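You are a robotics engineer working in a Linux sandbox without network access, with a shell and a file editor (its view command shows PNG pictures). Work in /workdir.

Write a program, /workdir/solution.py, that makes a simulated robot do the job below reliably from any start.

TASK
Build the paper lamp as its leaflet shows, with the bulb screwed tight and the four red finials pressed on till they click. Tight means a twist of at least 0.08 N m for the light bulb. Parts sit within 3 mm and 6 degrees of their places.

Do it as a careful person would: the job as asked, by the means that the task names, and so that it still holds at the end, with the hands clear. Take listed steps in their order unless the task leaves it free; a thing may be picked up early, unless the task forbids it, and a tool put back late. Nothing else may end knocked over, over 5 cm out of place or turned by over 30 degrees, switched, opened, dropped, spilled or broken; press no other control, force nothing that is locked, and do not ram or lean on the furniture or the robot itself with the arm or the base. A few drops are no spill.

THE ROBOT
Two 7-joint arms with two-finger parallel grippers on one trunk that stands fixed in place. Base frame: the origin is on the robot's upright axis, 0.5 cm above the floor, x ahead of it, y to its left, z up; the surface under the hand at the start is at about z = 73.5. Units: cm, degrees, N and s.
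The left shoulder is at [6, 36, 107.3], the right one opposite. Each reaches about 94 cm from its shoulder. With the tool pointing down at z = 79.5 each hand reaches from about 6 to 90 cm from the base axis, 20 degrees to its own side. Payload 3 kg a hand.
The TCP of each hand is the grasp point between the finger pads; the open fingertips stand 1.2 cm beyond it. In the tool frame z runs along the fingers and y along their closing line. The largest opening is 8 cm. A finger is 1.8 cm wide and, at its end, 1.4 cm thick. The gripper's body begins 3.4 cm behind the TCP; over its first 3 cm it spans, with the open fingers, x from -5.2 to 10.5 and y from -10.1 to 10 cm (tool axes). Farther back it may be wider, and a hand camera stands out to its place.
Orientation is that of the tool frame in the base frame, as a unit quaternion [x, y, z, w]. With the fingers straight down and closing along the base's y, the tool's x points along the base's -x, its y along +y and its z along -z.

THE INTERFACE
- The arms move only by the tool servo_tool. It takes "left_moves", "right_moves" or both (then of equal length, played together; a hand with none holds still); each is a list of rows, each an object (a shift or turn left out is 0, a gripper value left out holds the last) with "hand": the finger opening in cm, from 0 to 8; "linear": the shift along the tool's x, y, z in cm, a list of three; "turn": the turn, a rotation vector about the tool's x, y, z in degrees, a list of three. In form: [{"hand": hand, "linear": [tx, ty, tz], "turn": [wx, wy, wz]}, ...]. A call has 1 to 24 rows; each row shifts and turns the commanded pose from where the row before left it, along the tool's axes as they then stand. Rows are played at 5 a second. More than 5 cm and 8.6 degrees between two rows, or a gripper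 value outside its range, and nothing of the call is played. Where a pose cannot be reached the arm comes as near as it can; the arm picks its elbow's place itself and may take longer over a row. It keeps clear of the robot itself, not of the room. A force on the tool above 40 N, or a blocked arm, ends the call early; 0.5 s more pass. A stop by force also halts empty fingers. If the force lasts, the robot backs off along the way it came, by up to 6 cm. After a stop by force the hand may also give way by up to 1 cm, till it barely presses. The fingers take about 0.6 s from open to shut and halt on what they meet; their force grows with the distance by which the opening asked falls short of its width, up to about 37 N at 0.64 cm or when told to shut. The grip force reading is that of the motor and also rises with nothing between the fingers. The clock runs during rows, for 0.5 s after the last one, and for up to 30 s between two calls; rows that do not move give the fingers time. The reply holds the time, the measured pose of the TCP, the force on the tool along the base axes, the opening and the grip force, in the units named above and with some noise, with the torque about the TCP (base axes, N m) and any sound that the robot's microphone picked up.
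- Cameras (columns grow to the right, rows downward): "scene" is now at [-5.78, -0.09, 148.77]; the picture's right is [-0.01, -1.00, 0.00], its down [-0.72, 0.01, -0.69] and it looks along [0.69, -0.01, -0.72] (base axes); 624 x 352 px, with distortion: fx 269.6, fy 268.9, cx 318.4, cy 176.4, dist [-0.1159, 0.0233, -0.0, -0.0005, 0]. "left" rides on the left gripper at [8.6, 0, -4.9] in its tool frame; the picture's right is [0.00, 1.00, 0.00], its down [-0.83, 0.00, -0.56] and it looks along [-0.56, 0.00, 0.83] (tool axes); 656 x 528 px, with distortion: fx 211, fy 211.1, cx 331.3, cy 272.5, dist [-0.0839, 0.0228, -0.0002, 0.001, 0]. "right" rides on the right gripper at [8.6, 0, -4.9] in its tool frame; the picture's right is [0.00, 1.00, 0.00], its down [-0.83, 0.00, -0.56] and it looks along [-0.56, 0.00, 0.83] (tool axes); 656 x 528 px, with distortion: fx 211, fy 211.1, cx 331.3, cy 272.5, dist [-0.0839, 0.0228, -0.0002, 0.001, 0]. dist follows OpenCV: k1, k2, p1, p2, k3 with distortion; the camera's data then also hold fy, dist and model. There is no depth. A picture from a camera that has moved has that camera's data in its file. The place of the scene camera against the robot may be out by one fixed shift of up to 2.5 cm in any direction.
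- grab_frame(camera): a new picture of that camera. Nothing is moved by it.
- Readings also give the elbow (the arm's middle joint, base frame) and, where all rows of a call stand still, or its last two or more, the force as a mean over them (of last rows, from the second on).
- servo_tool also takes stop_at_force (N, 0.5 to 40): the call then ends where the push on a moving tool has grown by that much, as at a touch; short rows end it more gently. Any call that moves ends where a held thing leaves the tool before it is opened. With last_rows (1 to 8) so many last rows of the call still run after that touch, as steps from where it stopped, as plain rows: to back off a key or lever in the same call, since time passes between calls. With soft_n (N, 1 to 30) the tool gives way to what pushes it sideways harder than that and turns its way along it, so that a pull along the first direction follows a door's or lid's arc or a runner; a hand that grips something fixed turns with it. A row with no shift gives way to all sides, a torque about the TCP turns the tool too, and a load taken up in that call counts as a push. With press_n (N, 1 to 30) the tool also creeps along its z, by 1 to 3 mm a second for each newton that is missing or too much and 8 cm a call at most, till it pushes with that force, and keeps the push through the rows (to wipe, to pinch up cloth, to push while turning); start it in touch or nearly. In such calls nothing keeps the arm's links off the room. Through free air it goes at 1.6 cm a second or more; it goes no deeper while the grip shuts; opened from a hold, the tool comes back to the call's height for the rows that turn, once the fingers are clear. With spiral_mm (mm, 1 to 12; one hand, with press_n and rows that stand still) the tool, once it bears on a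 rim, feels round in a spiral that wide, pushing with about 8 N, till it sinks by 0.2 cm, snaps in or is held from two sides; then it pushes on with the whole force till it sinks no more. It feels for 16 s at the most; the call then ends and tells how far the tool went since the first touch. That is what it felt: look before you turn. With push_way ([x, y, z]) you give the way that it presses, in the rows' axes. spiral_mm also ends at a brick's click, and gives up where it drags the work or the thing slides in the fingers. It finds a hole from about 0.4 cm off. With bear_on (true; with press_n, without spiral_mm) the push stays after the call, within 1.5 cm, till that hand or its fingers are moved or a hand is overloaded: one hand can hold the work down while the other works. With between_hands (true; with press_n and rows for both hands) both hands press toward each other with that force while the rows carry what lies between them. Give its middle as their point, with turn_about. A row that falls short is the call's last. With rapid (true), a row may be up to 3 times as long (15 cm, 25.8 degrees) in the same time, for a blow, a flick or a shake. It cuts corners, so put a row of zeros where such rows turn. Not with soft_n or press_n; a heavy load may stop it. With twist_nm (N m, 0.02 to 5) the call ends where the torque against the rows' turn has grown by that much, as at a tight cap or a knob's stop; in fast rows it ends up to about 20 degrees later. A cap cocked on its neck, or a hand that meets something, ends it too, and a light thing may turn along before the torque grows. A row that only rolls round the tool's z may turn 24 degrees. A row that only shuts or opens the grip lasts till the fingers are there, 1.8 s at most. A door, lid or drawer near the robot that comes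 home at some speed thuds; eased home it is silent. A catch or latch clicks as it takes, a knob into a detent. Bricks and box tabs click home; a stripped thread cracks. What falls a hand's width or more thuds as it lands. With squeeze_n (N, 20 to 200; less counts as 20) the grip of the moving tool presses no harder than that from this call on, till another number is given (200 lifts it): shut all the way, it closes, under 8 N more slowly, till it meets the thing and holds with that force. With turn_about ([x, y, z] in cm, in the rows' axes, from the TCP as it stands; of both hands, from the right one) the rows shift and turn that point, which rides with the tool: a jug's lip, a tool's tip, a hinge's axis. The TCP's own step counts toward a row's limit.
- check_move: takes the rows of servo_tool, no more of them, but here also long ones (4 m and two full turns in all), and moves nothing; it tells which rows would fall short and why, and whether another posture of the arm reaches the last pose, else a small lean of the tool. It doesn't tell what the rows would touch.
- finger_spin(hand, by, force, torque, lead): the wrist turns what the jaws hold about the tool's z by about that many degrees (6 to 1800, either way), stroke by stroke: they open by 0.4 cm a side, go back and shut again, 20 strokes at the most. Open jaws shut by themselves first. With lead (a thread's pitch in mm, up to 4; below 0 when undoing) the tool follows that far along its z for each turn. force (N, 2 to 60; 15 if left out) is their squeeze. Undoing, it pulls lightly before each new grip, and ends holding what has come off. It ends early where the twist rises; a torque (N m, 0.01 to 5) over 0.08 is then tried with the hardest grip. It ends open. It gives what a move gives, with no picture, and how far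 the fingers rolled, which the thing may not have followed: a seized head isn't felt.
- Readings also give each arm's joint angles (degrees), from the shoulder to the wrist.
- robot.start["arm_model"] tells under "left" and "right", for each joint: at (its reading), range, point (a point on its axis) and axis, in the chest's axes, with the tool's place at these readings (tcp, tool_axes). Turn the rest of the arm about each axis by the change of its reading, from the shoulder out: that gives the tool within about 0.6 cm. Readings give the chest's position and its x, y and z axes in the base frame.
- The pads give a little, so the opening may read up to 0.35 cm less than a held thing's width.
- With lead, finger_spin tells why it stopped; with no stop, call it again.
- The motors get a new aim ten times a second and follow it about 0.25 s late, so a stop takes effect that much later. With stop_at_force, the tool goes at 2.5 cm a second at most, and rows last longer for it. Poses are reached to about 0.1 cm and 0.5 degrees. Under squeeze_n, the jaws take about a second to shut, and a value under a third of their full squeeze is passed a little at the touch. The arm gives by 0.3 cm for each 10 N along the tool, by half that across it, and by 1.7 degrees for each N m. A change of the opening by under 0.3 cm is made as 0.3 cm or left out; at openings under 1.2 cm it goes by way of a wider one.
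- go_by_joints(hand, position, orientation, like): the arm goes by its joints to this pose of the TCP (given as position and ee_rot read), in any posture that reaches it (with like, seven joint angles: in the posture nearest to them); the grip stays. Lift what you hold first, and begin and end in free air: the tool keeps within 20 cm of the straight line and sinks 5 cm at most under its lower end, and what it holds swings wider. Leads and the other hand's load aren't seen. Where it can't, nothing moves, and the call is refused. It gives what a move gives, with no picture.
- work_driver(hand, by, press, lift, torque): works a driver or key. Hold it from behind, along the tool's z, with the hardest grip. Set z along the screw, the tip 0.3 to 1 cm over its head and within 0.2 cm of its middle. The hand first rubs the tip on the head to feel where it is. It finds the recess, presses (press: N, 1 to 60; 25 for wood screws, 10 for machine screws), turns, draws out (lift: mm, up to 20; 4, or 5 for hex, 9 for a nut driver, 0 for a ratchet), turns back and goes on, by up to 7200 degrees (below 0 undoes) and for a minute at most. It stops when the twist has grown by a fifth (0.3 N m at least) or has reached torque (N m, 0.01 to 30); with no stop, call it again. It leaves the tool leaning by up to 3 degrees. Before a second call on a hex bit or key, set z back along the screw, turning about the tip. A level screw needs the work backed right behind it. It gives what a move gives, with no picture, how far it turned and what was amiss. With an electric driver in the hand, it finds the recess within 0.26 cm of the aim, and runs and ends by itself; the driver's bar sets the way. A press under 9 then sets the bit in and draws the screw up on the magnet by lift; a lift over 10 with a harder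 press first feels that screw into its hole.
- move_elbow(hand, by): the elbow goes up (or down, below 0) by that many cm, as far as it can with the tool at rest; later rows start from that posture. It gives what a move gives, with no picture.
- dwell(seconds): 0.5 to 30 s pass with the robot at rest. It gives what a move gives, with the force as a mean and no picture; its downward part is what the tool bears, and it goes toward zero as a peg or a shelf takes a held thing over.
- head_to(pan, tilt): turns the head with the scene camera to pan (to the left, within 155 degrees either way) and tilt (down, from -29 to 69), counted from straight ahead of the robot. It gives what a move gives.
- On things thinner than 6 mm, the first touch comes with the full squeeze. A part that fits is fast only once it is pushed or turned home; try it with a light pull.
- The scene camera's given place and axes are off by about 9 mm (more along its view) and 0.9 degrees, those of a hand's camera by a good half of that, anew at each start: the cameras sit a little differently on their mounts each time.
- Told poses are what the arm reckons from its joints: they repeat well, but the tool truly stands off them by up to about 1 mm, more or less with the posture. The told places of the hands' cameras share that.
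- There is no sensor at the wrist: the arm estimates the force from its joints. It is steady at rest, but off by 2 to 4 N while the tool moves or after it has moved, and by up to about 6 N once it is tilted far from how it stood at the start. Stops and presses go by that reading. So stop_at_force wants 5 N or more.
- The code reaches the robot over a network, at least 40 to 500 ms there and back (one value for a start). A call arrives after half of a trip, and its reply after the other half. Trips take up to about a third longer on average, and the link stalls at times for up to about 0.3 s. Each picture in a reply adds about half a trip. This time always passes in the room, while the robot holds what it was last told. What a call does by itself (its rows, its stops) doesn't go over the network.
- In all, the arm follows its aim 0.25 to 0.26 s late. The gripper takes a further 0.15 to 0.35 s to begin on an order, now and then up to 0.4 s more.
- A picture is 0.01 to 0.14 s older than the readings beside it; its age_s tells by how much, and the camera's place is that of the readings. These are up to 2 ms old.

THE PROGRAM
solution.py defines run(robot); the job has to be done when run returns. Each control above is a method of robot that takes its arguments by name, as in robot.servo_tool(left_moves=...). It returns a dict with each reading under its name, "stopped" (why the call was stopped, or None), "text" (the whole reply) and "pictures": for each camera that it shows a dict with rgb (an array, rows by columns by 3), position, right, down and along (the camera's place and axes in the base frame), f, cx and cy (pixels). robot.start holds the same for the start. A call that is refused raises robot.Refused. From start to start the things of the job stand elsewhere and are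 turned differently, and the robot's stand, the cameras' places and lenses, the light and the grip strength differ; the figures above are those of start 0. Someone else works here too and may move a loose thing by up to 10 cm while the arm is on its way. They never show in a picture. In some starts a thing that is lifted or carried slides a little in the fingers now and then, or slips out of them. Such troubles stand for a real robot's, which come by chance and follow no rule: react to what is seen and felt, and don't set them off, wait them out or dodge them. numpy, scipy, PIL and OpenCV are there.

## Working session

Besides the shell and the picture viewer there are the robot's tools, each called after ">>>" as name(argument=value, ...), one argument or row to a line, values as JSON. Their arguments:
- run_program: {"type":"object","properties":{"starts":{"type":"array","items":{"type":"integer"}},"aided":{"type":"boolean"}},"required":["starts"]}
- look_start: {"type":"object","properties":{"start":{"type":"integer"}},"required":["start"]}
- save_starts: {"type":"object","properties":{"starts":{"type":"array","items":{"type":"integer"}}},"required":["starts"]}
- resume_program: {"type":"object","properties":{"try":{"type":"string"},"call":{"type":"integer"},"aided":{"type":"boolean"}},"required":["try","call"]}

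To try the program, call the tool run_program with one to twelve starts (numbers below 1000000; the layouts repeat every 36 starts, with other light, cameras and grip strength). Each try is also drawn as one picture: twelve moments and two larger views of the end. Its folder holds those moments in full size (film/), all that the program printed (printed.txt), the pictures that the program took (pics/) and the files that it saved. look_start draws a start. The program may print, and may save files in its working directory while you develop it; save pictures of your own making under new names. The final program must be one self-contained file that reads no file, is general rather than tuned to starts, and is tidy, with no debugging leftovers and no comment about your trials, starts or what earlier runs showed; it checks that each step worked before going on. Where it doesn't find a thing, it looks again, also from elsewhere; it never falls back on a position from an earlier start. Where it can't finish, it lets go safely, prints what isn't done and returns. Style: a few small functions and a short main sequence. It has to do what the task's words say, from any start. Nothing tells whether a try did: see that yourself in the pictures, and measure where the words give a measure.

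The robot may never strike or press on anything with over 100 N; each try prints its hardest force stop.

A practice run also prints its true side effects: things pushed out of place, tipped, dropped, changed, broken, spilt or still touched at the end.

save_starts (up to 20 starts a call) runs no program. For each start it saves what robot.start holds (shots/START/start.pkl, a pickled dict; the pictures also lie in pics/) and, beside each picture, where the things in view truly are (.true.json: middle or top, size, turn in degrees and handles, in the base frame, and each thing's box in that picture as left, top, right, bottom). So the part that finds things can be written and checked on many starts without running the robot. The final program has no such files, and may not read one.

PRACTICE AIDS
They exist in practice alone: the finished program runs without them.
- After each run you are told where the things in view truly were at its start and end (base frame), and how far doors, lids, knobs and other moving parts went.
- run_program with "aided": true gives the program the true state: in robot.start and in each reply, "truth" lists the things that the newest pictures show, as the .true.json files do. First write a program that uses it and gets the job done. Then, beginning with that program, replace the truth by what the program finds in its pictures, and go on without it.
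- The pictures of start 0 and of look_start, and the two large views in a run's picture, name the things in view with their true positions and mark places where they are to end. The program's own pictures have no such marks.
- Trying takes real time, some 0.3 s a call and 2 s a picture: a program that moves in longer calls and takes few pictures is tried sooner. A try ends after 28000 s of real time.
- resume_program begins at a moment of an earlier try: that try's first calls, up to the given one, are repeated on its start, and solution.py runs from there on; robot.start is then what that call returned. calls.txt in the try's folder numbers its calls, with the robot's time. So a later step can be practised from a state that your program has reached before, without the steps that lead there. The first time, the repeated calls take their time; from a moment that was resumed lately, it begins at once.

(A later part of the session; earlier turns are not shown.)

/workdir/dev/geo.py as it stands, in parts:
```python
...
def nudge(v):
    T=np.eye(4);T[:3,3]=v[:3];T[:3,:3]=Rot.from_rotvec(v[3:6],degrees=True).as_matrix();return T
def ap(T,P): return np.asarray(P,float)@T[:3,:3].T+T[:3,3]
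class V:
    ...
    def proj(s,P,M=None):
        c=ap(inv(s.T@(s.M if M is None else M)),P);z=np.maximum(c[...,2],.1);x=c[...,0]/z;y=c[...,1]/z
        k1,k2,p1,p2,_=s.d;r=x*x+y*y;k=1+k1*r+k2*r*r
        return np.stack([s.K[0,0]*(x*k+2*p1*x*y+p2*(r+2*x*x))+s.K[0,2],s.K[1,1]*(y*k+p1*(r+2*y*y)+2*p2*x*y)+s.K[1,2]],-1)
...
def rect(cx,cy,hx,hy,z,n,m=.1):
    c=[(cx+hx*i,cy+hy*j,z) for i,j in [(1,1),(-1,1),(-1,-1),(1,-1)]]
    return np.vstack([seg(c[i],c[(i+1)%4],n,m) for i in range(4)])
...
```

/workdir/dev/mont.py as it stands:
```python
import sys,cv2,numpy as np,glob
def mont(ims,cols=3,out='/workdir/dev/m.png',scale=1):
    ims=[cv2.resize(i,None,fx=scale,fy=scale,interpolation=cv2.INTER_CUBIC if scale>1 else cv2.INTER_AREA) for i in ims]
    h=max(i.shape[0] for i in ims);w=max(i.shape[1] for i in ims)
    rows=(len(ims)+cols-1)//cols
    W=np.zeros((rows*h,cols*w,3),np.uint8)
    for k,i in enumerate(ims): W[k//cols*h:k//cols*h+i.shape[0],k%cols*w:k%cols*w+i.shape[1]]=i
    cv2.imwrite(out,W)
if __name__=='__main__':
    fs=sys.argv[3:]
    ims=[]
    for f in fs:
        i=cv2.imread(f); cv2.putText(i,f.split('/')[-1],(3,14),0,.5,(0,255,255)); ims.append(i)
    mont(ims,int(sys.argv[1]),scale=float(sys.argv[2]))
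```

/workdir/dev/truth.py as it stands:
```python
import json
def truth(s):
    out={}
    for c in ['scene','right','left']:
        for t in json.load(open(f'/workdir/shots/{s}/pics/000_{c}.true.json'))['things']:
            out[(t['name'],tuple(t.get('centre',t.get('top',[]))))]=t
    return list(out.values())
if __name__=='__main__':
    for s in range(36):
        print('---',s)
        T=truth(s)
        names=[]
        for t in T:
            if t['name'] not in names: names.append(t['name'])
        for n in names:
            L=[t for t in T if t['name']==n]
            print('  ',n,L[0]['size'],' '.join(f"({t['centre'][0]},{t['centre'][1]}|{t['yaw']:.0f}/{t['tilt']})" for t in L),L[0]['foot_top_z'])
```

View /workdir/runs/009_start1/film.png

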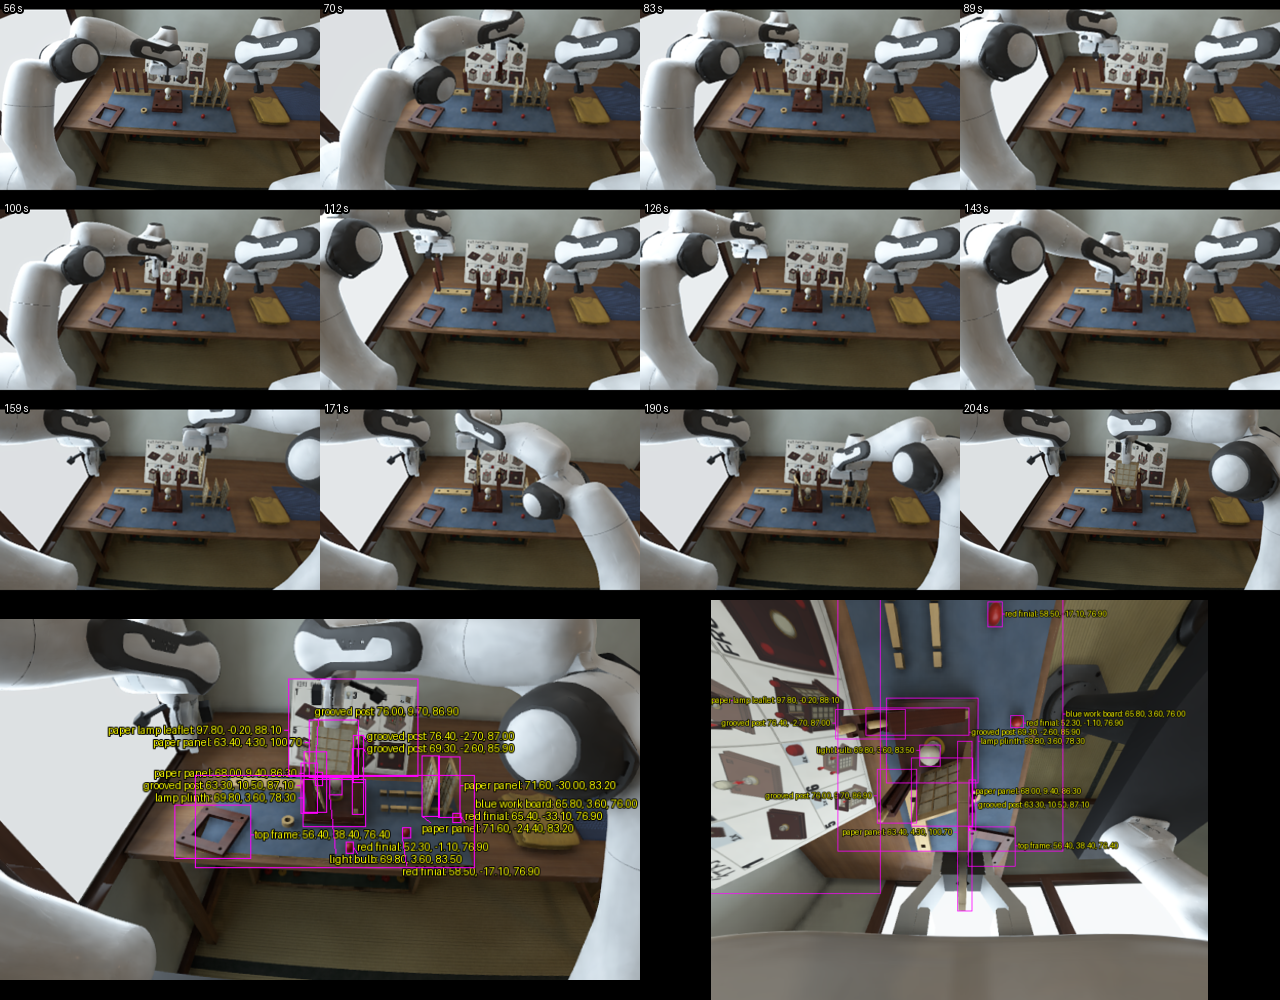

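```bash
cd /workdir/dev && cat > col.py <<'E'
from geo import *
from truth import truth
np.set_printoptions(precision=2,suppress=True,linewidth=200)
S={}
for s in range(36):
    st=pickle.load(open(f'/workdir/shots/{s}/start.pkl','rb'));T=truth(s)
    ps=sorted([t for t in T if 'post' in t['name']],key=lambda t:-t['centre'][1])
    print(s,[int((p['yaw']-ps[0]['yaw'])%360) for p in ps],[round(t['foot_top_z'][0]-ps[0]['foot_top_z'][0]+.1,1) for t in T if 'finial' in t['name'] or 'frame' in t['name']],ps[0]['foot_top_z'][0],[st['pictures'][c]['f'] for c in('scene','left','right')],st['pictures']['left']['rgb'].shape,st['left_position'][2],st['right_position'][2],st['chest position'],{t['name'] for t in T if t['name'].split()[-1] not in 'plinth post panel frame bulb finial board leaflet'})
    b=[t for t in T if 'board' in t['name']]
    if not b: continue
    B=nudge([*b[0]['centre'][:2],b[0]['foot_top_z'][0]+.9,0,0,b[0]['yaw']+90])
    for c in('scene','left','right'):
        v=V(st['pictures'][c])
        def col(P):
            uv=v.proj(P).astype(np.float32);ok=(uv[:,0]>2)&(uv[:,0]<v.rgb.shape[1]-3)&(uv[:,1]>2)&(uv[:,1]<335)
            if ok.sum()<len(P)*.6: return None
            return cv2.remap(cv2.GaussianBlur(v.rgb,(0,0),.8),uv[ok,0],uv[ok,1],1).reshape(-1,3)
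        g=np.mgrid[-1:1:9j,-1:1:9j].reshape(2,-1).T
        x=col(ap(B,np.c_[g*[8,22]+[-8,-2],0*g[:,0]]))
        if x is not None: S.setdefault('board',[]).append(np.median(x,0))
        x=col(ap(B,np.c_[g*[8,2]+[-8,-45],0*g[:,0]]))
        if x is not None: S.setdefault('table',[]).append(np.median(x,0))
        for t in T:
            n=t['name'].split()[-1];M=nudge([*t['centre'],0,0,t['yaw']])
            if n=='plinth': x=col(ap(M,np.c_[g*6,0*g[:,0]+.5]));f=lambda x:np.median(x,0)
            elif n=='frame': x=col(ap(M,rect(0,0,6.2,6.2,.7,8)[:,:3]));f=lambda x:np.median(x,0)
            elif n=='finial': x=col(ap(M,np.c_[g*1.5,0*g[:,0]]));f=lambda x:x[np.argsort(x[:,0]/(x[:,1]+5))[-8]]
            elif n=='bulb': x=col(ap(M,np.c_[g*2,0*g[:,0]]));f=lambda x:x[np.argsort(x.sum(1))[-12]]
            else: continue
            if x is not None: S.setdefault(n,[]).append(f(x))
im=np.full((800,1500,3),255,np.uint8)
for n,c in dict(board=(255,0,0),table=(0,140,255),plinth=(0,0,0),frame=(200,0,200),finial=(0,0,255),bulb=(0,180,0)).items():
    a=np.array(S[n])+3
    for p in a:
        cv2.circle(im,(int(250+300*np.log(p[0]/p[1])),int(400-500*np.log(p[2]/p[1]))),2,c,-1)
        cv2.circle(im,(int(1000+250*np.log(p[0]/p[1])),int(790-3*p[1])),2,c,-1)
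cv2.line(im,(250,0),(250,800),0);cv2.line(im,(0,400),(800,400),0);cv2.line(im,(1000,0),(1000,800),0)
cv2.imwrite('m.png',im)
E
python3 col.py
```

```text
0 [0, 90, 90, 0] [0.0, 0.0, 0.0, 0.0, 0.0] 74.5 [269.6, 211.0, 211.0] (528, 656, 3) 103.17 101.05 [-0.0, 0.0, 107.3] set()
1 [0, 90, 90, 0] [0.0, 0.0, 0.0, 0.0, 0.0] 75.8 [327.8, 211.0, 211.0] (528, 656, 3) 102.93 110.39 [0.03, 0.0, 107.3] set()
2 [0, 90, 90, 0] [0.0, 0.0, 0.0, 0.0, 0.0] 74.0 [285.9, 211.0, 211.0] (528, 656, 3) 103.57 101.08 [0.01, -0.0, 107.3] set()
3 [0, 90, 90, 0] [-0.0, -0.0, -0.0, -0.0] 74.4 [336.8, 211.0, 211.0] (528, 656, 3) 106.13 109.84 [0.02, 0.0, 107.32] set()
4 [0, 90, 90, 0] [0.0, 0.0, 0.0, 0.0, 0.0] 75.6 [254.5, 211.0, 211.0] (528, 656, 3) 111.28 108.83 [0.0, -0.01, 107.29] set()
5 [0, 90, 90, 0] [-0.0, -0.0, -0.0, -0.0, -0.0] 74.7 [310.6, 211.0, 211.0] (528, 656, 3) 107.45 106.59 [0.0, 0.0, 107.31] set()
6 [0, 90, 90, 0] [-0.0, -0.0, -0.9, -0.9, -0.0] 75.2 [316.8, 211.0, 211.0] (528, 656, 3) 103.86 103.03 [-0.0, -0.01, 107.3] set()
7 [0, 90, 90, 0] [-0.0, -0.0, -0.0, -0.0, -0.0] 75.9 [266.6, 211.0, 211.0] (528, 656, 3) 101.86 101.26 [-0.01, 0.01, 107.31] set()
8 [0, 90, 90, 0] [0.0, 0.0, 0.0, 0.0, 0.0] 75.1 [277.5, 211.0, 211.0] (528, 656, 3) 104.81 101.4 [0.0, -0.01, 107.31] set()
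9 [0, 90, 90, 0] [0.0, 0.0, 0.0, 0.0, 0.0] 75.3 [267.9, 211.0, 211.0] (528, 656, 3) 107.82 102.6 [0.01, -0.01, 107.29] set()
10 [0, 90, 90, 0] [-0.0, -0.0, -0.0, -0.0, -0.9] 75.9 [253.2, 211.0, 211.0] (528, 656, 3) 104.05 101.82 [-0.01, 0.0, 107.31] set()
11 [0, 90, 90, 0] [0.0, 0.0, 0.0] 74.6 [333.0, 211.0, 211.0] (528, 656, 3) 100.53 103.91 [0.01, 0.01, 107.3] set()
12 [0, 90, 90, 0] [-0.0, -0.0, -0.0, -0.0, -0.0] 75.9 [285.2, 211.0, 211.0] (528, 656, 3) 102.86 111.22 [0.02, 0.0, 107.3] set()
13 [0, 90, 90, 0] [0.0, 0.0, 0.0, 0.0, 0.0] 75.6 [282.3, 211.0, 211.0] (528, 656, 3) 103.4 103.1 [-0.01, -0.0, 107.31] set()
14 [0, 90, 90, 0] [0.0, 0.0, 0.0, 0.0, 0.0] 74.5 [267.6, 211.0, 211.0] (528, 656, 3) 106.64 107.16 [-0.0, -0.02, 107.28] set()
15 [0, 90, 90, 0] [-0.0, -0.0, -0.0, -0.0, -0.0] 75.7 [312.8, 211.0, 211.0] (528, 656, 3) 109.81 100.85 [-0.02, 0.02, 107.3] set()
16 [0, 90, 90, 0] [-0.0, -0.0, -0.0, -0.0, -0.0] 74.9 [265.9, 211.0, 211.0] (528, 656, 3) 101.7 105.98 [-0.01, -0.01, 107.3] set()
17 [0, 90, 90, 0] [-0.0, -0.0, -0.0, -0.0] 75.9 [299.9, 211.0, 211.0] (528, 656, 3) 111.29 106.42 [-0.0, -0.01, 107.29] set()
18 [0, 90, 90, 0] [0.0, 0.0, 0.0, 0.0] 75.6 [250.8, 211.0, 211.0] (528, 656, 3) 111.26 105.02 [-0.01, -0.01, 107.27] set()
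19 [0, 90, 90, 0] [0.0, 0.0, 0.0, 0.0, -0.9] 74.3 [306.3, 211.0, 211.0] (528, 656, 3) 105.71 101.32 [0.0, -0.01, 107.31] set()
20 [0, 90, 90, 0] [-0.0, -0.0, -0.0, -0.0, -0.0] 74.4 [261.9, 211.0, 211.0] (528, 656, 3) 103.66 106.45 [-0.01, -0.01, 107.3] set()
21 [0, 90, 90, 0] [0.0, 0.0, 0.0, 0.0, 0.0] 75.1 [311.5, 211.0, 211.0] (528, 656, 3) 109.35 102.66 [0.01, 0.01, 107.31] set()
22 [0, 90, 90, 0] [-0.0, -0.0, -0.0, -0.0, -0.0] 74.2 [278.3, 211.0, 211.0] (528, 656, 3) 105.32 104.36 [-0.01, 0.0, 107.3] set()
23 [0, 90, 90, 0] [-0.0, -0.0, -0.0, -0.9] 75.9 [285.1, 211.0, 211.0] (528, 656, 3) 106.03 109.72 [0.01, -0.01, 107.29] set()
24 [0, 90, 90, 0] [-0.0, -0.0, -0.0, -0.0, -0.0] 74.7 [261.6, 211.0, 211.0] (528, 656, 3) 100.48 108.85 [0.01, -0.01, 107.31] set()
25 [0, 90, 90, 0] [0.0, 0.0, 0.0, 0.0, 0.0] 74.3 [292.8, 211.0, 211.0] (528, 656, 3) 102.66 105.15 [0.0, -0.01, 107.3] set()
26 [0, 90, 90, 0] [0.0, 0.0, 0.0, 0.0, -0.9] 75.1 [261.1, 211.0, 211.0] (528, 656, 3) 109.21 106.87 [0.0, -0.01, 107.3] set()
27 [0, 90, 90, 0] [0.0, 0.0, 0.0, 0.0, 0.0] 74.5 [298.7, 211.0, 211.0] (528, 656, 3) 102.34 110.24 [-0.0, -0.0, 107.29] set()
28 [0, 90, 90, 0] [-0.0, -0.0, -0.0, -0.0] 74.7 [276.4, 211.0, 211.0] (528, 656, 3) 102.7 109.86 [0.01, 0.0, 107.31] set()
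29 [0, 90, 90, 0] [0.0, 0.0, 0.0, 0.0] 76.0 [329.9, 211.0, 211.0] (528, 656, 3) 104.44 101.99 [-0.0, 0.0, 107.3] set()
30 [0, 90, 90, 0] [0.0, 0.0, 0.0, 0.0, -0.9] 75.0 [271.9, 211.0, 211.0] (528, 656, 3) 99.97 104.33 [0.01, 0.0, 107.31] set()
31 [0, 90, 90, 0] [-0.0, -0.0, -0.0, -0.0, -0.0] 75.2 [303.9, 211.0, 211.0] (528, 656, 3) 106.33 106.08 [0.01, -0.01, 107.28] set()
32 [0, 90, 90, 0] [0.0, 0.0, 0.0, 0.0, 0.0] 75.0 [310.9, 211.0, 211.0] (528, 656, 3) 107.87 109.03 [-0.01, 0.01, 107.28] set()
33 [0, 90, 90, 0] [-0.0, -0.9, -0.0, -0.0, -0.0] 75.4 [325.7, 211.0, 211.0] (528, 656, 3) 107.38 110.7 [-0.03, 0.0, 107.29] set()
34 [0, 90, 90, 0] [-0.0, -0.0, -0.0, -0.9] 74.9 [254.7, 211.0, 211.0] (528, 656, 3) 108.32 108.8 [-0.0, 0.01, 107.3] set()
35 [0, 90, 90, 0] [0.0, 0.0, 0.0, 0.0, 0.0] 75.8 [330.0, 211.0, 211.0] (528, 656, 3) 102.3 109.27 [0.0, -0.01, 107.3] set()
```

View /workdir/dev/m.png

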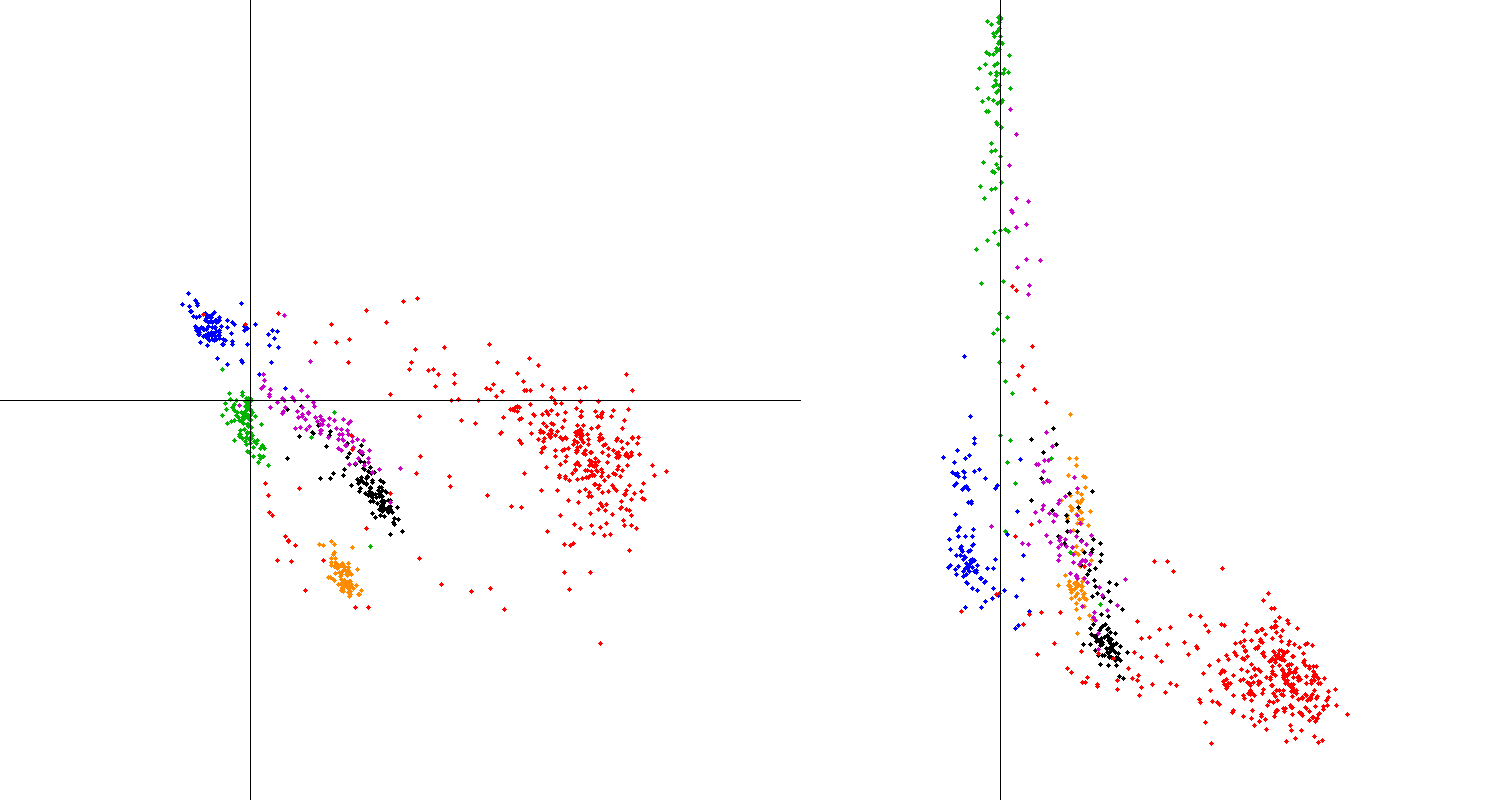

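```bash
cd /workdir && ls && ls dev runs && cat dev/geo.py && cat dev/base0.py && cat dev/truth.py && cat dev/m3.py
```

```text
dev
pics
runs
shots
solution.py
start0
dev:
M5.pkl
base0.py
col.py
geo.py
lay.py
m.png
m1.py
m2.py
m3.py
ml.npy
mont.py
show.sh
truth.py
z.png

runs:
003_start12
004_start1
005_start1
006_start1
007_start1
008_start1
009_start1
import numpy as np, cv2, pickle, json, sys
from numpy.linalg import inv, norm
from scipy.spatial.transform import Rotation as Rot
from scipy.optimize import least_squares
sys.path.insert(0,'/workdir/dev')
from mont import mont
def nudge(v):
    T=np.eye(4);T[:3,3]=v[:3];T[:3,:3]=Rot.from_rotvec(v[3:6],degrees=True).as_matrix();return T
def ap(T,P): return np.asarray(P,float)@T[:3,:3].T+T[:3,3]
class V:
    def __init__(s,pic):
        s.pic=pic;s.rgb=np.asarray(pic['rgb']).astype(np.float32)
        s.T=np.eye(4);s.T[:3]=np.array([pic['right'],pic['down'],pic['along'],pic['position']]).T
        s.K=np.array([[pic['f'],0,pic['cx']],[0,pic['fy'],pic['cy']],[0,0,1]]);s.d=np.array(pic['dist'],float)
        s.M=np.eye(4)
    def proj(s,P,M=None):
        c=ap(inv(s.T@(s.M if M is None else M)),P);z=np.maximum(c[...,2],.1);x=c[...,0]/z;y=c[...,1]/z
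        k1,k2,p1,p2,_=s.d;r=x*x+y*y;k=1+k1*r+k2*r*r
        return np.stack([s.K[0,0]*(x*k+2*p1*x*y+p2*(r+2*x*x))+s.K[0,2],s.K[1,1]*(y*k+p1*(r+2*y*y)+2*p2*x*y)+s.K[1,2]],-1)
    def ray(s,uv):
        n=cv2.undistortPointsIter(np.array(uv,float).reshape(-1,1,2),s.K,s.d,None,None,(3,50,1e-7)).reshape(-1,2)
        T=s.T@s.M
        return T[:3,3],np.c_[n,np.ones(len(n))]@T[:3,:3].T
    def onplane(s,uv,z,ax=2):
        o,d=s.ray(uv);return o+d*((z-o[ax])/d[:,ax])[:,None]
    def ortho(s,c,half,res,ex=(0,-1,0),ey=(-1,0,0),grid=1):
        g=np.arange(-half,half+1e-6,res);X,Y=np.meshgrid(g,g)
        P=np.array(c)+X[...,None]*ex+Y[...,None]*ey
        uv=s.proj(P).astype(np.float32)
        im=cv2.remap(s.rgb,uv[...,0],uv[...,1],cv2.INTER_CUBIC)
        im=(255*(np.clip(im,0,255)/255)**.7).astype(np.uint8)[...,::-1].copy()
        if grid:
            for a in np.arange(-(half//grid)*grid,half+1e-6,grid):
                for b in np.arange(-(half//grid)*grid,half+1e-6,grid):
                    cv2.circle(im,(int(round((a+half)/res)),int(round((b+half)/res))),1,(0,255,0) if a and b else (0,0,255),-1)
        return im
def seg(a,b,n,m=0.1):
    a=np.array(a,float);b=np.array(b,float);t=np.linspace(m,1-m,n)[:,None]
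    return np.c_[a+t*(b-a),np.tile((b-a)/norm(b-a),(n,1))]
def rect(cx,cy,hx,hy,z,n,m=.1):
    c=[(cx+hx*i,cy+hy*j,z) for i,j in [(1,1),(-1,1),(-1,-1),(1,-1)]]
    return np.vstack([seg(c[i],c[(i+1)%4],n,m) for i in range(4)])
def circ(cx,cy,r,z,n):
    a=np.arange(n)*2*np.pi/n
    return np.c_[cx+r*np.cos(a),cy+r*np.sin(a),np.full(n,z),-np.sin(a),np.cos(a),np.zeros(n)]
def tr(T,E): return np.c_[ap(T,E[:,:3]),E[:,3:]@T[:3,:3].T]
def match(v,E,M,r,gam=1.0):
    uv=v.proj(E[:,:3],M);t=v.proj(E[:,:3]+.01*E[:,3:],M)-uv;t/=norm(t,axis=1)[:,None]+1e-12
    n=t[:,::-1]*[1,-1];s=np.arange(-r-1,r+1.01,.25)
    q=(uv[:,None]+s[None,:,None]*n[:,None]).astype(np.float32)
    pr=cv2.remap(cv2.GaussianBlur(255*(v.rgb/255)**gam,(0,0),.6),q[...,0],q[...,1],cv2.INTER_CUBIC)
    g=norm(pr[:,4:]-pr[:,:-4],axis=2);s=s[2:-2]
    k=np.clip(g.argmax(1),2,len(s)-3);i=np.arange(len(k))
    a,b,c=g[i,k-2],g[i,k],g[i,k+2]
    off=s[k]+.25*(a-c)/np.minimum(a-2*b+c,-1e-6)
    ok=(b>3)&(b>=a)&(b>=c)&(uv[:,0]>3)&(uv[:,0]<652)&(uv[:,1]>3)&(uv[:,1]<445)
    return uv+off[:,None]*n,n,ok
def fit(views,model,x0,rs=(8,5,3,2,2),prior=None,gam=1.0):
    "model(x,i)->(E,M)"
    x=np.array(x0,float)
    for r in rs:
        ms=[match(v,*model(x,i),r,gam) for i,v in enumerate(views)]
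        def res(x):
            o=[]
            for i,(v,(q,n,ok)) in enumerate(zip(views,ms)):
                E,M=model(x,i);o.append(((v.proj(E[:,:3],M)-q)*n).sum(1)[ok])
            o.append((x-x0)*(0.3 if prior is None else prior))
            return np.concatenate(o)
        sol=least_squares(res,x,loss='cauchy',f_scale=r/6);x=sol.x
    print('med res',np.median(abs(sol.fun)),len(sol.fun))
    return x
def draw(v,E,M=None,z=3,pad=20):
    uv=v.proj(E[:,:3],M);lo=np.clip(uv.min(0)-pad,0,[600,480]).astype(int);hi=np.clip(uv.max(0)+pad,20,[656,528]).astype(int)
    im=cv2.resize((255*(v.rgb[lo[1]:hi[1],lo[0]:hi[0],::-1]/255)**.7).astype(np.uint8),None,fx=z,fy=z,interpolation=cv2.INTER_CUBIC)
    for p in ((uv-lo+.5)*z-.5):
        if abs(p).max()<1e4: cv2.circle(im,(int(round(p[0])),int(round(p[1]))),1,(0,255,0),-1)
    return im
import numpy as np, cv2, pickle, time
from scipy.spatial.transform import Rotation as Rot
DOWN=np.diag([-1.,1.,-1.])
def rz(a): return Rot.from_euler('z',a,degrees=True).as_matrix()
def ry(a): return Rot.from_euler('y',a,degrees=True).as_matrix()
def rx(a): return Rot.from_euler('x',a,degrees=True).as_matrix()
class B:
    def __init__(s,robot): s.r=robot; s.st=dict(robot.start); s.pics=[]
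    def up(s,rep): s.st.update(rep); return rep
    def pose(s,h): return np.array(s.st[h+'_position'],float),Rot.from_quat(s.st[h+'_ee_rot']).as_matrix()
    def go(s,h,p=None,R=None,grip=None,step=4.5,still=0,**kw):
        p0,R0=s.pose(h)
        p=p0 if p is None else np.array(p,float); R=R0 if R is None else R
        w=Rot.from_matrix(R0.T@R).as_rotvec(degrees=True)
        n=int(max(1,np.ceil(np.linalg.norm(p-p0)/step),np.ceil(np.linalg.norm(w)/8)))
        rows=[];Rc=R0
        for i in range(n):
            row=dict(linear=(Rc.T@(p-p0)/n).tolist(),turn=(w/n).tolist())
            if grip is not None: row['hand']=grip
            rows.append(row); Rc=Rc@Rot.from_rotvec(w/n,degrees=True).as_matrix()
        rows+=[{}]*still
        for i in range(0,len(rows),24):
            rep=s.up(s.r.servo_tool(**{h+'_moves':rows[i:i+24]},**kw))
            if rep['stopped']: break
        p1,R1=s.pose(h)
        print('go',h,np.round(p,2),'err',np.round(p1-p,2),np.round(Rot.from_matrix(R1@R.T).as_rotvec(degrees=True),2),'F',s.st[h+'_contact_force'],'w',s.st[h+'_grip_width'],rep['stopped'],'t',rep['clock'],list(rep.get('pictures',{})))
        return rep
    def snap(s,c,tag=''):
        rep=s.r.grab_frame(camera=c)
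        pic=rep['pictures'][c]
        s.pics.append(dict(tag=tag,cam=c,pic=pic,pose=s.pose(c) if c!='scene' else None,truth=rep.get('truth'),st={k:v for k,v in s.st.items() if k not in('pictures','truth')}))
        return rep
    def view(s,h,cam,R,tag=''):
        s.go(h,np.array(cam)-R@[8.6,0,-4.9],R,still=2); return s.snap(h,tag)
    def save(s): pickle.dump(s.pics,open('views.pkl','wb'))
def things(rep,n): return [t for t in rep['truth'] if n in t['name']]
def short(r): print('   >>',' | '.join(l for l in r['text'].split('\n') if not any(k in l for k in('elbow','joint','chest','head','ee_rot'))))
def fine(b,h,p,R,n=2):
    for i in range(n): b.go(h,p,R,still=2)
def tell(b,h,n,tag=''): print([(t['centre'],t['yaw'],t['tilt'],t['foot_top_z']) for t in things(b.snap(h,tag),n)])
import json
def truth(s):
    out={}
    for c in ['scene','right','left']:
        for t in json.load(open(f'/workdir/shots/{s}/pics/000_{c}.true.json'))['things']:
            out[(t['name'],tuple(t.get('centre',t.get('top',[]))))]=t
    return list(out.values())
if __name__=='__main__':
    for s in range(36):
        print('---',s)
        T=truth(s)
        names=[]
        for t in T:
            if t['name'] not in names: names.append(t['name'])
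        for n in names:
            L=[t for t in T if t['name']==n]
            print('  ',n,L[0]['size'],' '.join(f"({t['centre'][0]},{t['centre'][1]}|{t['yaw']:.0f}/{t['tilt']})" for t in L),L[0]['foot_top_z'])
from geo import *
np.set_printoptions(precision=3,suppress=True,linewidth=200)
D=pickle.load(open('/workdir/runs/005_start1/views.pkl','rb'))
print([(d['st']['clock'],t['centre'][:2],t['yaw']) for d in D for t in d['truth'] if 'bulb' in t['name']])
E0=np.vstack([rect(0,0,8.4,8.4,0,20),circ(0,0,.87,1.93,16)]+[rect(a*6.2,b*6.2,.735,.735,0,3,.25) for a in(-1,1) for b in(-1,1)])
Ms={}
for h in('left','right'):
    Vs=[V(d['pic']) for d in D if d['cam']==h and d['tag']=='cal']
    def model(x,i): return tr(nudge([*x[6:9],0,0,x[9]]),E0),nudge(x[:6])
    x=fit(Vs,model,np.r_[[0]*6,69.8,3.6,79,0],(10,8,6,4,3,2,2,1.5))
    print(h,x)
    Ms[h]=nudge(x[:6])
    for v in Vs:
        y=fit([v],lambda y,i:(tr(nudge([*(x[6:9]+y[:3]),0,0,x[9]+y[3]]),E0),nudge(x[:6])),np.zeros(4),(3,2,1.5))
        print('   ',y)
pickle.dump(Ms,open('M5.pkl','wb'))
S=[d for d in D if d['tag']=='side']
ims=[]
for k in(0,3,4):
    d=S[k];v=V(d['pic']);v.M=Ms['right'];p=np.array(d['st']['left_position'])
    ims.append(v.ortho(p+[0,0,0],18,.04,(-1,0,0),(0,0,-1)))
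d=S[1];v=V(d['pic']);v.M=Ms['right'];p=np.array(d['st']['left_position'])
ims.append(v.ortho(p+[0,0,-15],4.5,.01,(-1,0,0),(0,0,-1),grid=.5))
mont(ims,2)
```

View /workdir/start0/pics/000_scene.png

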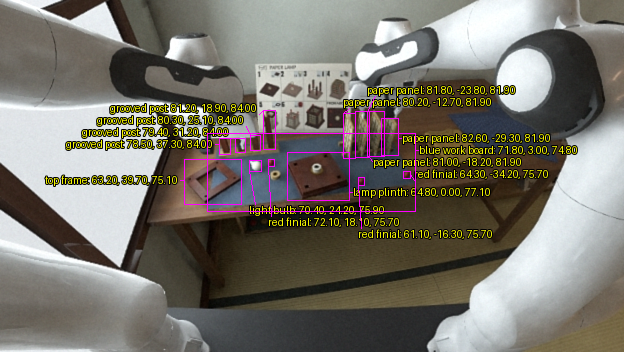

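```bash
cd /workdir && cat dev/mont.py dev/lay.py dev/show.sh; cat solution.py | tail -50; python3 - <<'E'
import pickle
for r in range(4,10):
    D=pickle.load(open(f'/workdir/runs/00{r}_start1/views.pkl','rb'))
    print(r,[(i,d['tag'],d['cam'][0]) for i,d in enumerate(D)])
E
```

```text
import sys,cv2,numpy as np,glob
def mont(ims,cols=3,out='/workdir/dev/m.png',scale=1):
    ims=[cv2.resize(i,None,fx=scale,fy=scale,interpolation=cv2.INTER_CUBIC if scale>1 else cv2.INTER_AREA) for i in ims]
    h=max(i.shape[0] for i in ims);w=max(i.shape[1] for i in ims)
    rows=(len(ims)+cols-1)//cols
    W=np.zeros((rows*h,cols*w,3),np.uint8)
    for k,i in enumerate(ims): W[k//cols*h:k//cols*h+i.shape[0],k%cols*w:k%cols*w+i.shape[1]]=i
    cv2.imwrite(out,W)
if __name__=='__main__':
    fs=sys.argv[3:]
    ims=[]
    for f in fs:
        i=cv2.imread(f); cv2.putText(i,f.split('/')[-1],(3,14),0,.5,(0,255,255)); ims.append(i)
    mont(ims,int(sys.argv[1]),scale=float(sys.argv[2]))
import sys,pickle; sys.path.insert(0,'dev')
from truth import truth
import numpy as np, cv2
W=np.full((6*260,6*360,3),255,np.uint8)
for s in range(36):
    T=truth(s)
    b=[t for t in T if 'board' in t['name']]
    if b: b=b[0]
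    else:
        ps=sorted([t for t in T if 'post' in t['name']],key=lambda t:-t['centre'][1]); a=np.radians(ps[0]['yaw']+90)
        b=dict(yaw=ps[0]['yaw'],centre=list(np.round(np.array(ps[0]['centre'][:2])-np.array([[np.cos(a),-np.sin(a)],[np.sin(a),np.cos(a)]])@[11.5,33],1)))
    a=np.radians(b['yaw']+90); R=np.array([[np.cos(a),np.sin(a)],[-np.sin(a),np.cos(a)]])
    o=f"{s} B({b['centre'][0]},{b['centre'][1]},{b['yaw']+90:.0f}) "
    for n,k in [('lamp plinth','P'),('top frame','F'),('light bulb','L'),('red finial','r'),('paper lamp leaflet','leaf')]:
        for t in T:
            if t['name']==n:
                p=R@(np.array(t['centre'][:2])-b['centre'][:2])
                o+=f"{k}({p[0]:.0f},{p[1]:.0f}"+(f"|{(t['yaw']-b['yaw']-90)%360:.0f}" if k!='r' else '')+(f"/{t['tilt']}" if t['tilt'] else '')+") "
    print(o, {t['name'] for t in T}-{'lamp plinth','top frame','light bulb','red finial','paper lamp leaflet','blue work board','grooved post','paper panel'})
    im=np.full((260,360,3),255,np.uint8)
    def px(p): return (int(180-p[1]*2.8),int(260-(p[0]-20)*2.8))
    for t in sorted(T,key=lambda t:-t['size'][0]):
        a=np.radians(t['yaw']);R=np.array([[np.cos(a),-np.sin(a)],[np.sin(a),np.cos(a)]])
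        c=[px(np.array(t['centre'][:2])+R@(np.array(t['size'][:2])*q/2)) for q in [(1,1),(1,-1),(-1,-1),(-1,1)]]
        col={'red finial':(0,0,255),'light bulb':(0,160,0)}.get(t['name'],(0,0,0))
        cv2.polylines(im,[np.array(c)],True,col,2 if col!=(0,0,0) else 1)
    cv2.putText(im,str(s),(2,15),0,.6,(0,0,0))
    W[s//6*260:s//6*260+260,s%6*360:s%6*360+360]=im
cv2.imwrite('dev/m.png',W)
sed -e 's/the force on the tool changed.*got//; s/ | [a-z]*_wrist_torque: [^|]*//g' /workdir/runs/$1*/printed.txt | cut -c1-${2:-330}
    def save(s): pickle.dump(s.pics,open('views.pkl','wb'))
def things(rep,n): return [t for t in rep['truth'] if n in t['name']]
def short(r): print('   >>',' | '.join(l for l in r['text'].split('\n') if not any(k in l for k in('elbow','joint','chest','head','ee_rot'))))
def fine(b,h,p,R,n=2):
    for i in range(n): b.go(h,p,R,still=2)
def tell(b,h,n,tag=''): print([(t['centre'],t['yaw'],t['tilt'],t['foot_top_z']) for t in things(b.snap(h,tag),n)])
def run(robot):
    b=B(robot)
    P=np.array([69.74,3.59,75.7]); Y=rz(-.45)
    h='left'
    b.go(h,[70,3.6,103],DOWN)
    for k,(y,hole,y0,y1,off) in enumerate([(24.1,(1,-1),0,90,(0,0)),(17.9,(1,1),0,-90,(0,0)),(30.3,(-1,-1),0,0,(0,0)),(36.5,(-1,1),0,0,(0,0))]):
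        S=P+Y@[7.5,y-3.5,0]
        R=Y@rz(y0)@DOWN
        b.go(h,S+[0,0,23],R,grip=4.2)
        b.go(h,S+[0,0,15.8],R,step=1.5)
        b.go(h,grip=0,squeeze_n=200)
        b.go(h,S+[0,0,20],R)
        b.go(h,S+[-7,0,30],R)
        R=Y@rz(y1)@DOWN
        H=P+Y@[6.2*hole[0]+off[0],6.2*hole[1]+off[1],0]
        b.go(h,H+[-3,0,30],R)
        fine(b,h,H+[0,0,19.4],R)
        short(b.go(h,H+[0,0,16.8],R,step=.15,stop_at_force=5))
        b.go(h,grip=4.5)
        b.go(h,H+[0,0,24],R)
    tell(b,h,'post','posts')
    b.go(h,[55,35,108],rz(-70)@DOWN)
    h='right';Y=rz(-.7);P=np.array([69.76,3.575,75.7])
    for k,(y,side,y1,off) in enumerate([(-13.2,(0,1),0,(0,0)),(-18.8,(-1,0),90,(.1,0)),(-24.4,(0,-1),0,(.15,0)),(-30,(1,0),90,(0,0))]):
        S=np.array([71.73-.06*k,y+.2,75.7])
        R=Y@DOWN
        b.go(h,S+[0,0,24],R,grip=3)
        b.go(h,S+[0,0,17.5],R);tell(b,h,'panel','panel')
        b.go(h,S+[0,0,14.7],R,step=.5,stop_at_force=8)
        short(b.go(h,grip=0,squeeze_n=200));tell(b,h,'panel','heldpanel')
        b.go(h,S+[0,0,20],R,step=2);tell(b,h,'panel','heldpanel')
        b.go(h,S+[-5,0,36],R)
        R=Y@rz(y1)@DOWN
        H=P+Y@[6.2*side[0]+off[0],6.2*side[1]+off[1],0]
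        if k==3: R=Y@rz(-90)@DOWN
        b.go(h,S+[-5,0,36],R)
        b.go(h,H+[0,0,36],R)
        fine(b,h,H+[0,0,33.4],R);tell(b,h,'panel','heldpanel');b.snap('left','side')
        short(b.go(h,H+[0,0,31.4],R,step=.15,stop_at_force=5))
        if b.pose(h)[0][2]>P[2]+32: break
        short(b.go(h,H+[0,0,17],R,step=.7,stop_at_force=6));tell(b,h,'panel','heldpanel')
        b.go(h,grip=3)
        b.go(h,H+[0,0,24],R);tell(b,h,'p','after')
    b.save()
4 [(0, 'plinth', 'l'), (1, 'plinth', 'l'), (2, 'posts', 'l'), (3, 'posts', 'l'), (4, 'posts', 'l'), (5, 'posts', 'l'), (6, 'posts', 'l'), (7, 'frame', 'l'), (8, 'bulb', 'l'), (9, 'ring', 'l'), (10, 'panels', 'r'), (11, 'panels', 'r'), (12, 'panels', 'r'), (13, 'leaflet', 'r'), (14, '', 's')]
5 [(0, 'cal', 'l'), (1, 'cal', 'l'), (2, 'cal', 'l'), (3, 'cal', 'l'), (4, 'cal', 'l'), (5, 'cal', 'l'), (6, 'cal', 'l'), (7, 'cal', 'l'), (8, 'cal', 'l'), (9, 'cal', 'r'), (10, 'cal', 'r'), (11, 'cal', 'r'), (12, 'cal', 'r'), (13, 'cal', 'r'), (14, 'cal', 'r'), (15, 'cal', 'r'), (16, 'cal', 'r'), (17, 'cal', 'r'), (18, 'post0', 'l'), (19, 'post1', 'l'), (20, 'post2', 'l'), (21, 'side', 'r'), (22, 'side', 'r'), (23, 'side', 'r'), (24, 'side', 'r'), (25, 'side', 'r'), (26, 'side', 'r'), (27, 'post3', 'l'), (28, 'post4', 'l'), (29, 'post5', 'l'), (30, 'post6', 'l')]
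6 [(0, 'bulb', 'l'), (1, 'bulb', 'l'), (2, 'bulb', 'l'), (3, 'bulb', 'l'), (4, 'bulb', 'l'), (5, 'held', 'l'), (6, 'held', 'l'), (7, 'side', 'r'), (8, 'held', 'l'), (9, 'side', 'r'), (10, 'held', 'l'), (11, 'side', 'r'), (12, 'free', 'l'), (13, 'side', 'r'), (14, 'free', 'l')]
7 [(0, '', 'l'), (1, '', 'l'), (2, '', 'l'), (3, '', 'l'), (4, '', 'l'), (5, '', 'l'), (6, '', 'l'), (7, 'free', 'l')]
8 [(0, 'heldpost', 'l'), (1, 'posts', 'l'), (2, '', 'l'), (3, 'heldpost', 'l'), (4, 'posts', 'l'), (5, '', 'l'), (6, 'heldpost', 'l'), (7, 'posts', 'l'), (8, '', 'l'), (9, 'heldpost', 'l'), (10, 'posts', 'l'), (11, '', 'l')]
9 [(0, 'posts', 'l'), (1, 'panel', 'r'), (2, 'heldpanel', 'r'), (3, 'heldpanel', 'r'), (4, 'heldpanel', 'r'), (5, 'side', 'l'), (6, 'heldpanel', 'r'), (7, 'after', 'r'), (8, 'panel', 'r'), (9, 'heldpanel', 'r'), (10, 'heldpanel', 'r'), (11, 'heldpanel', 'r'), (12, 'side', 'l')]
```

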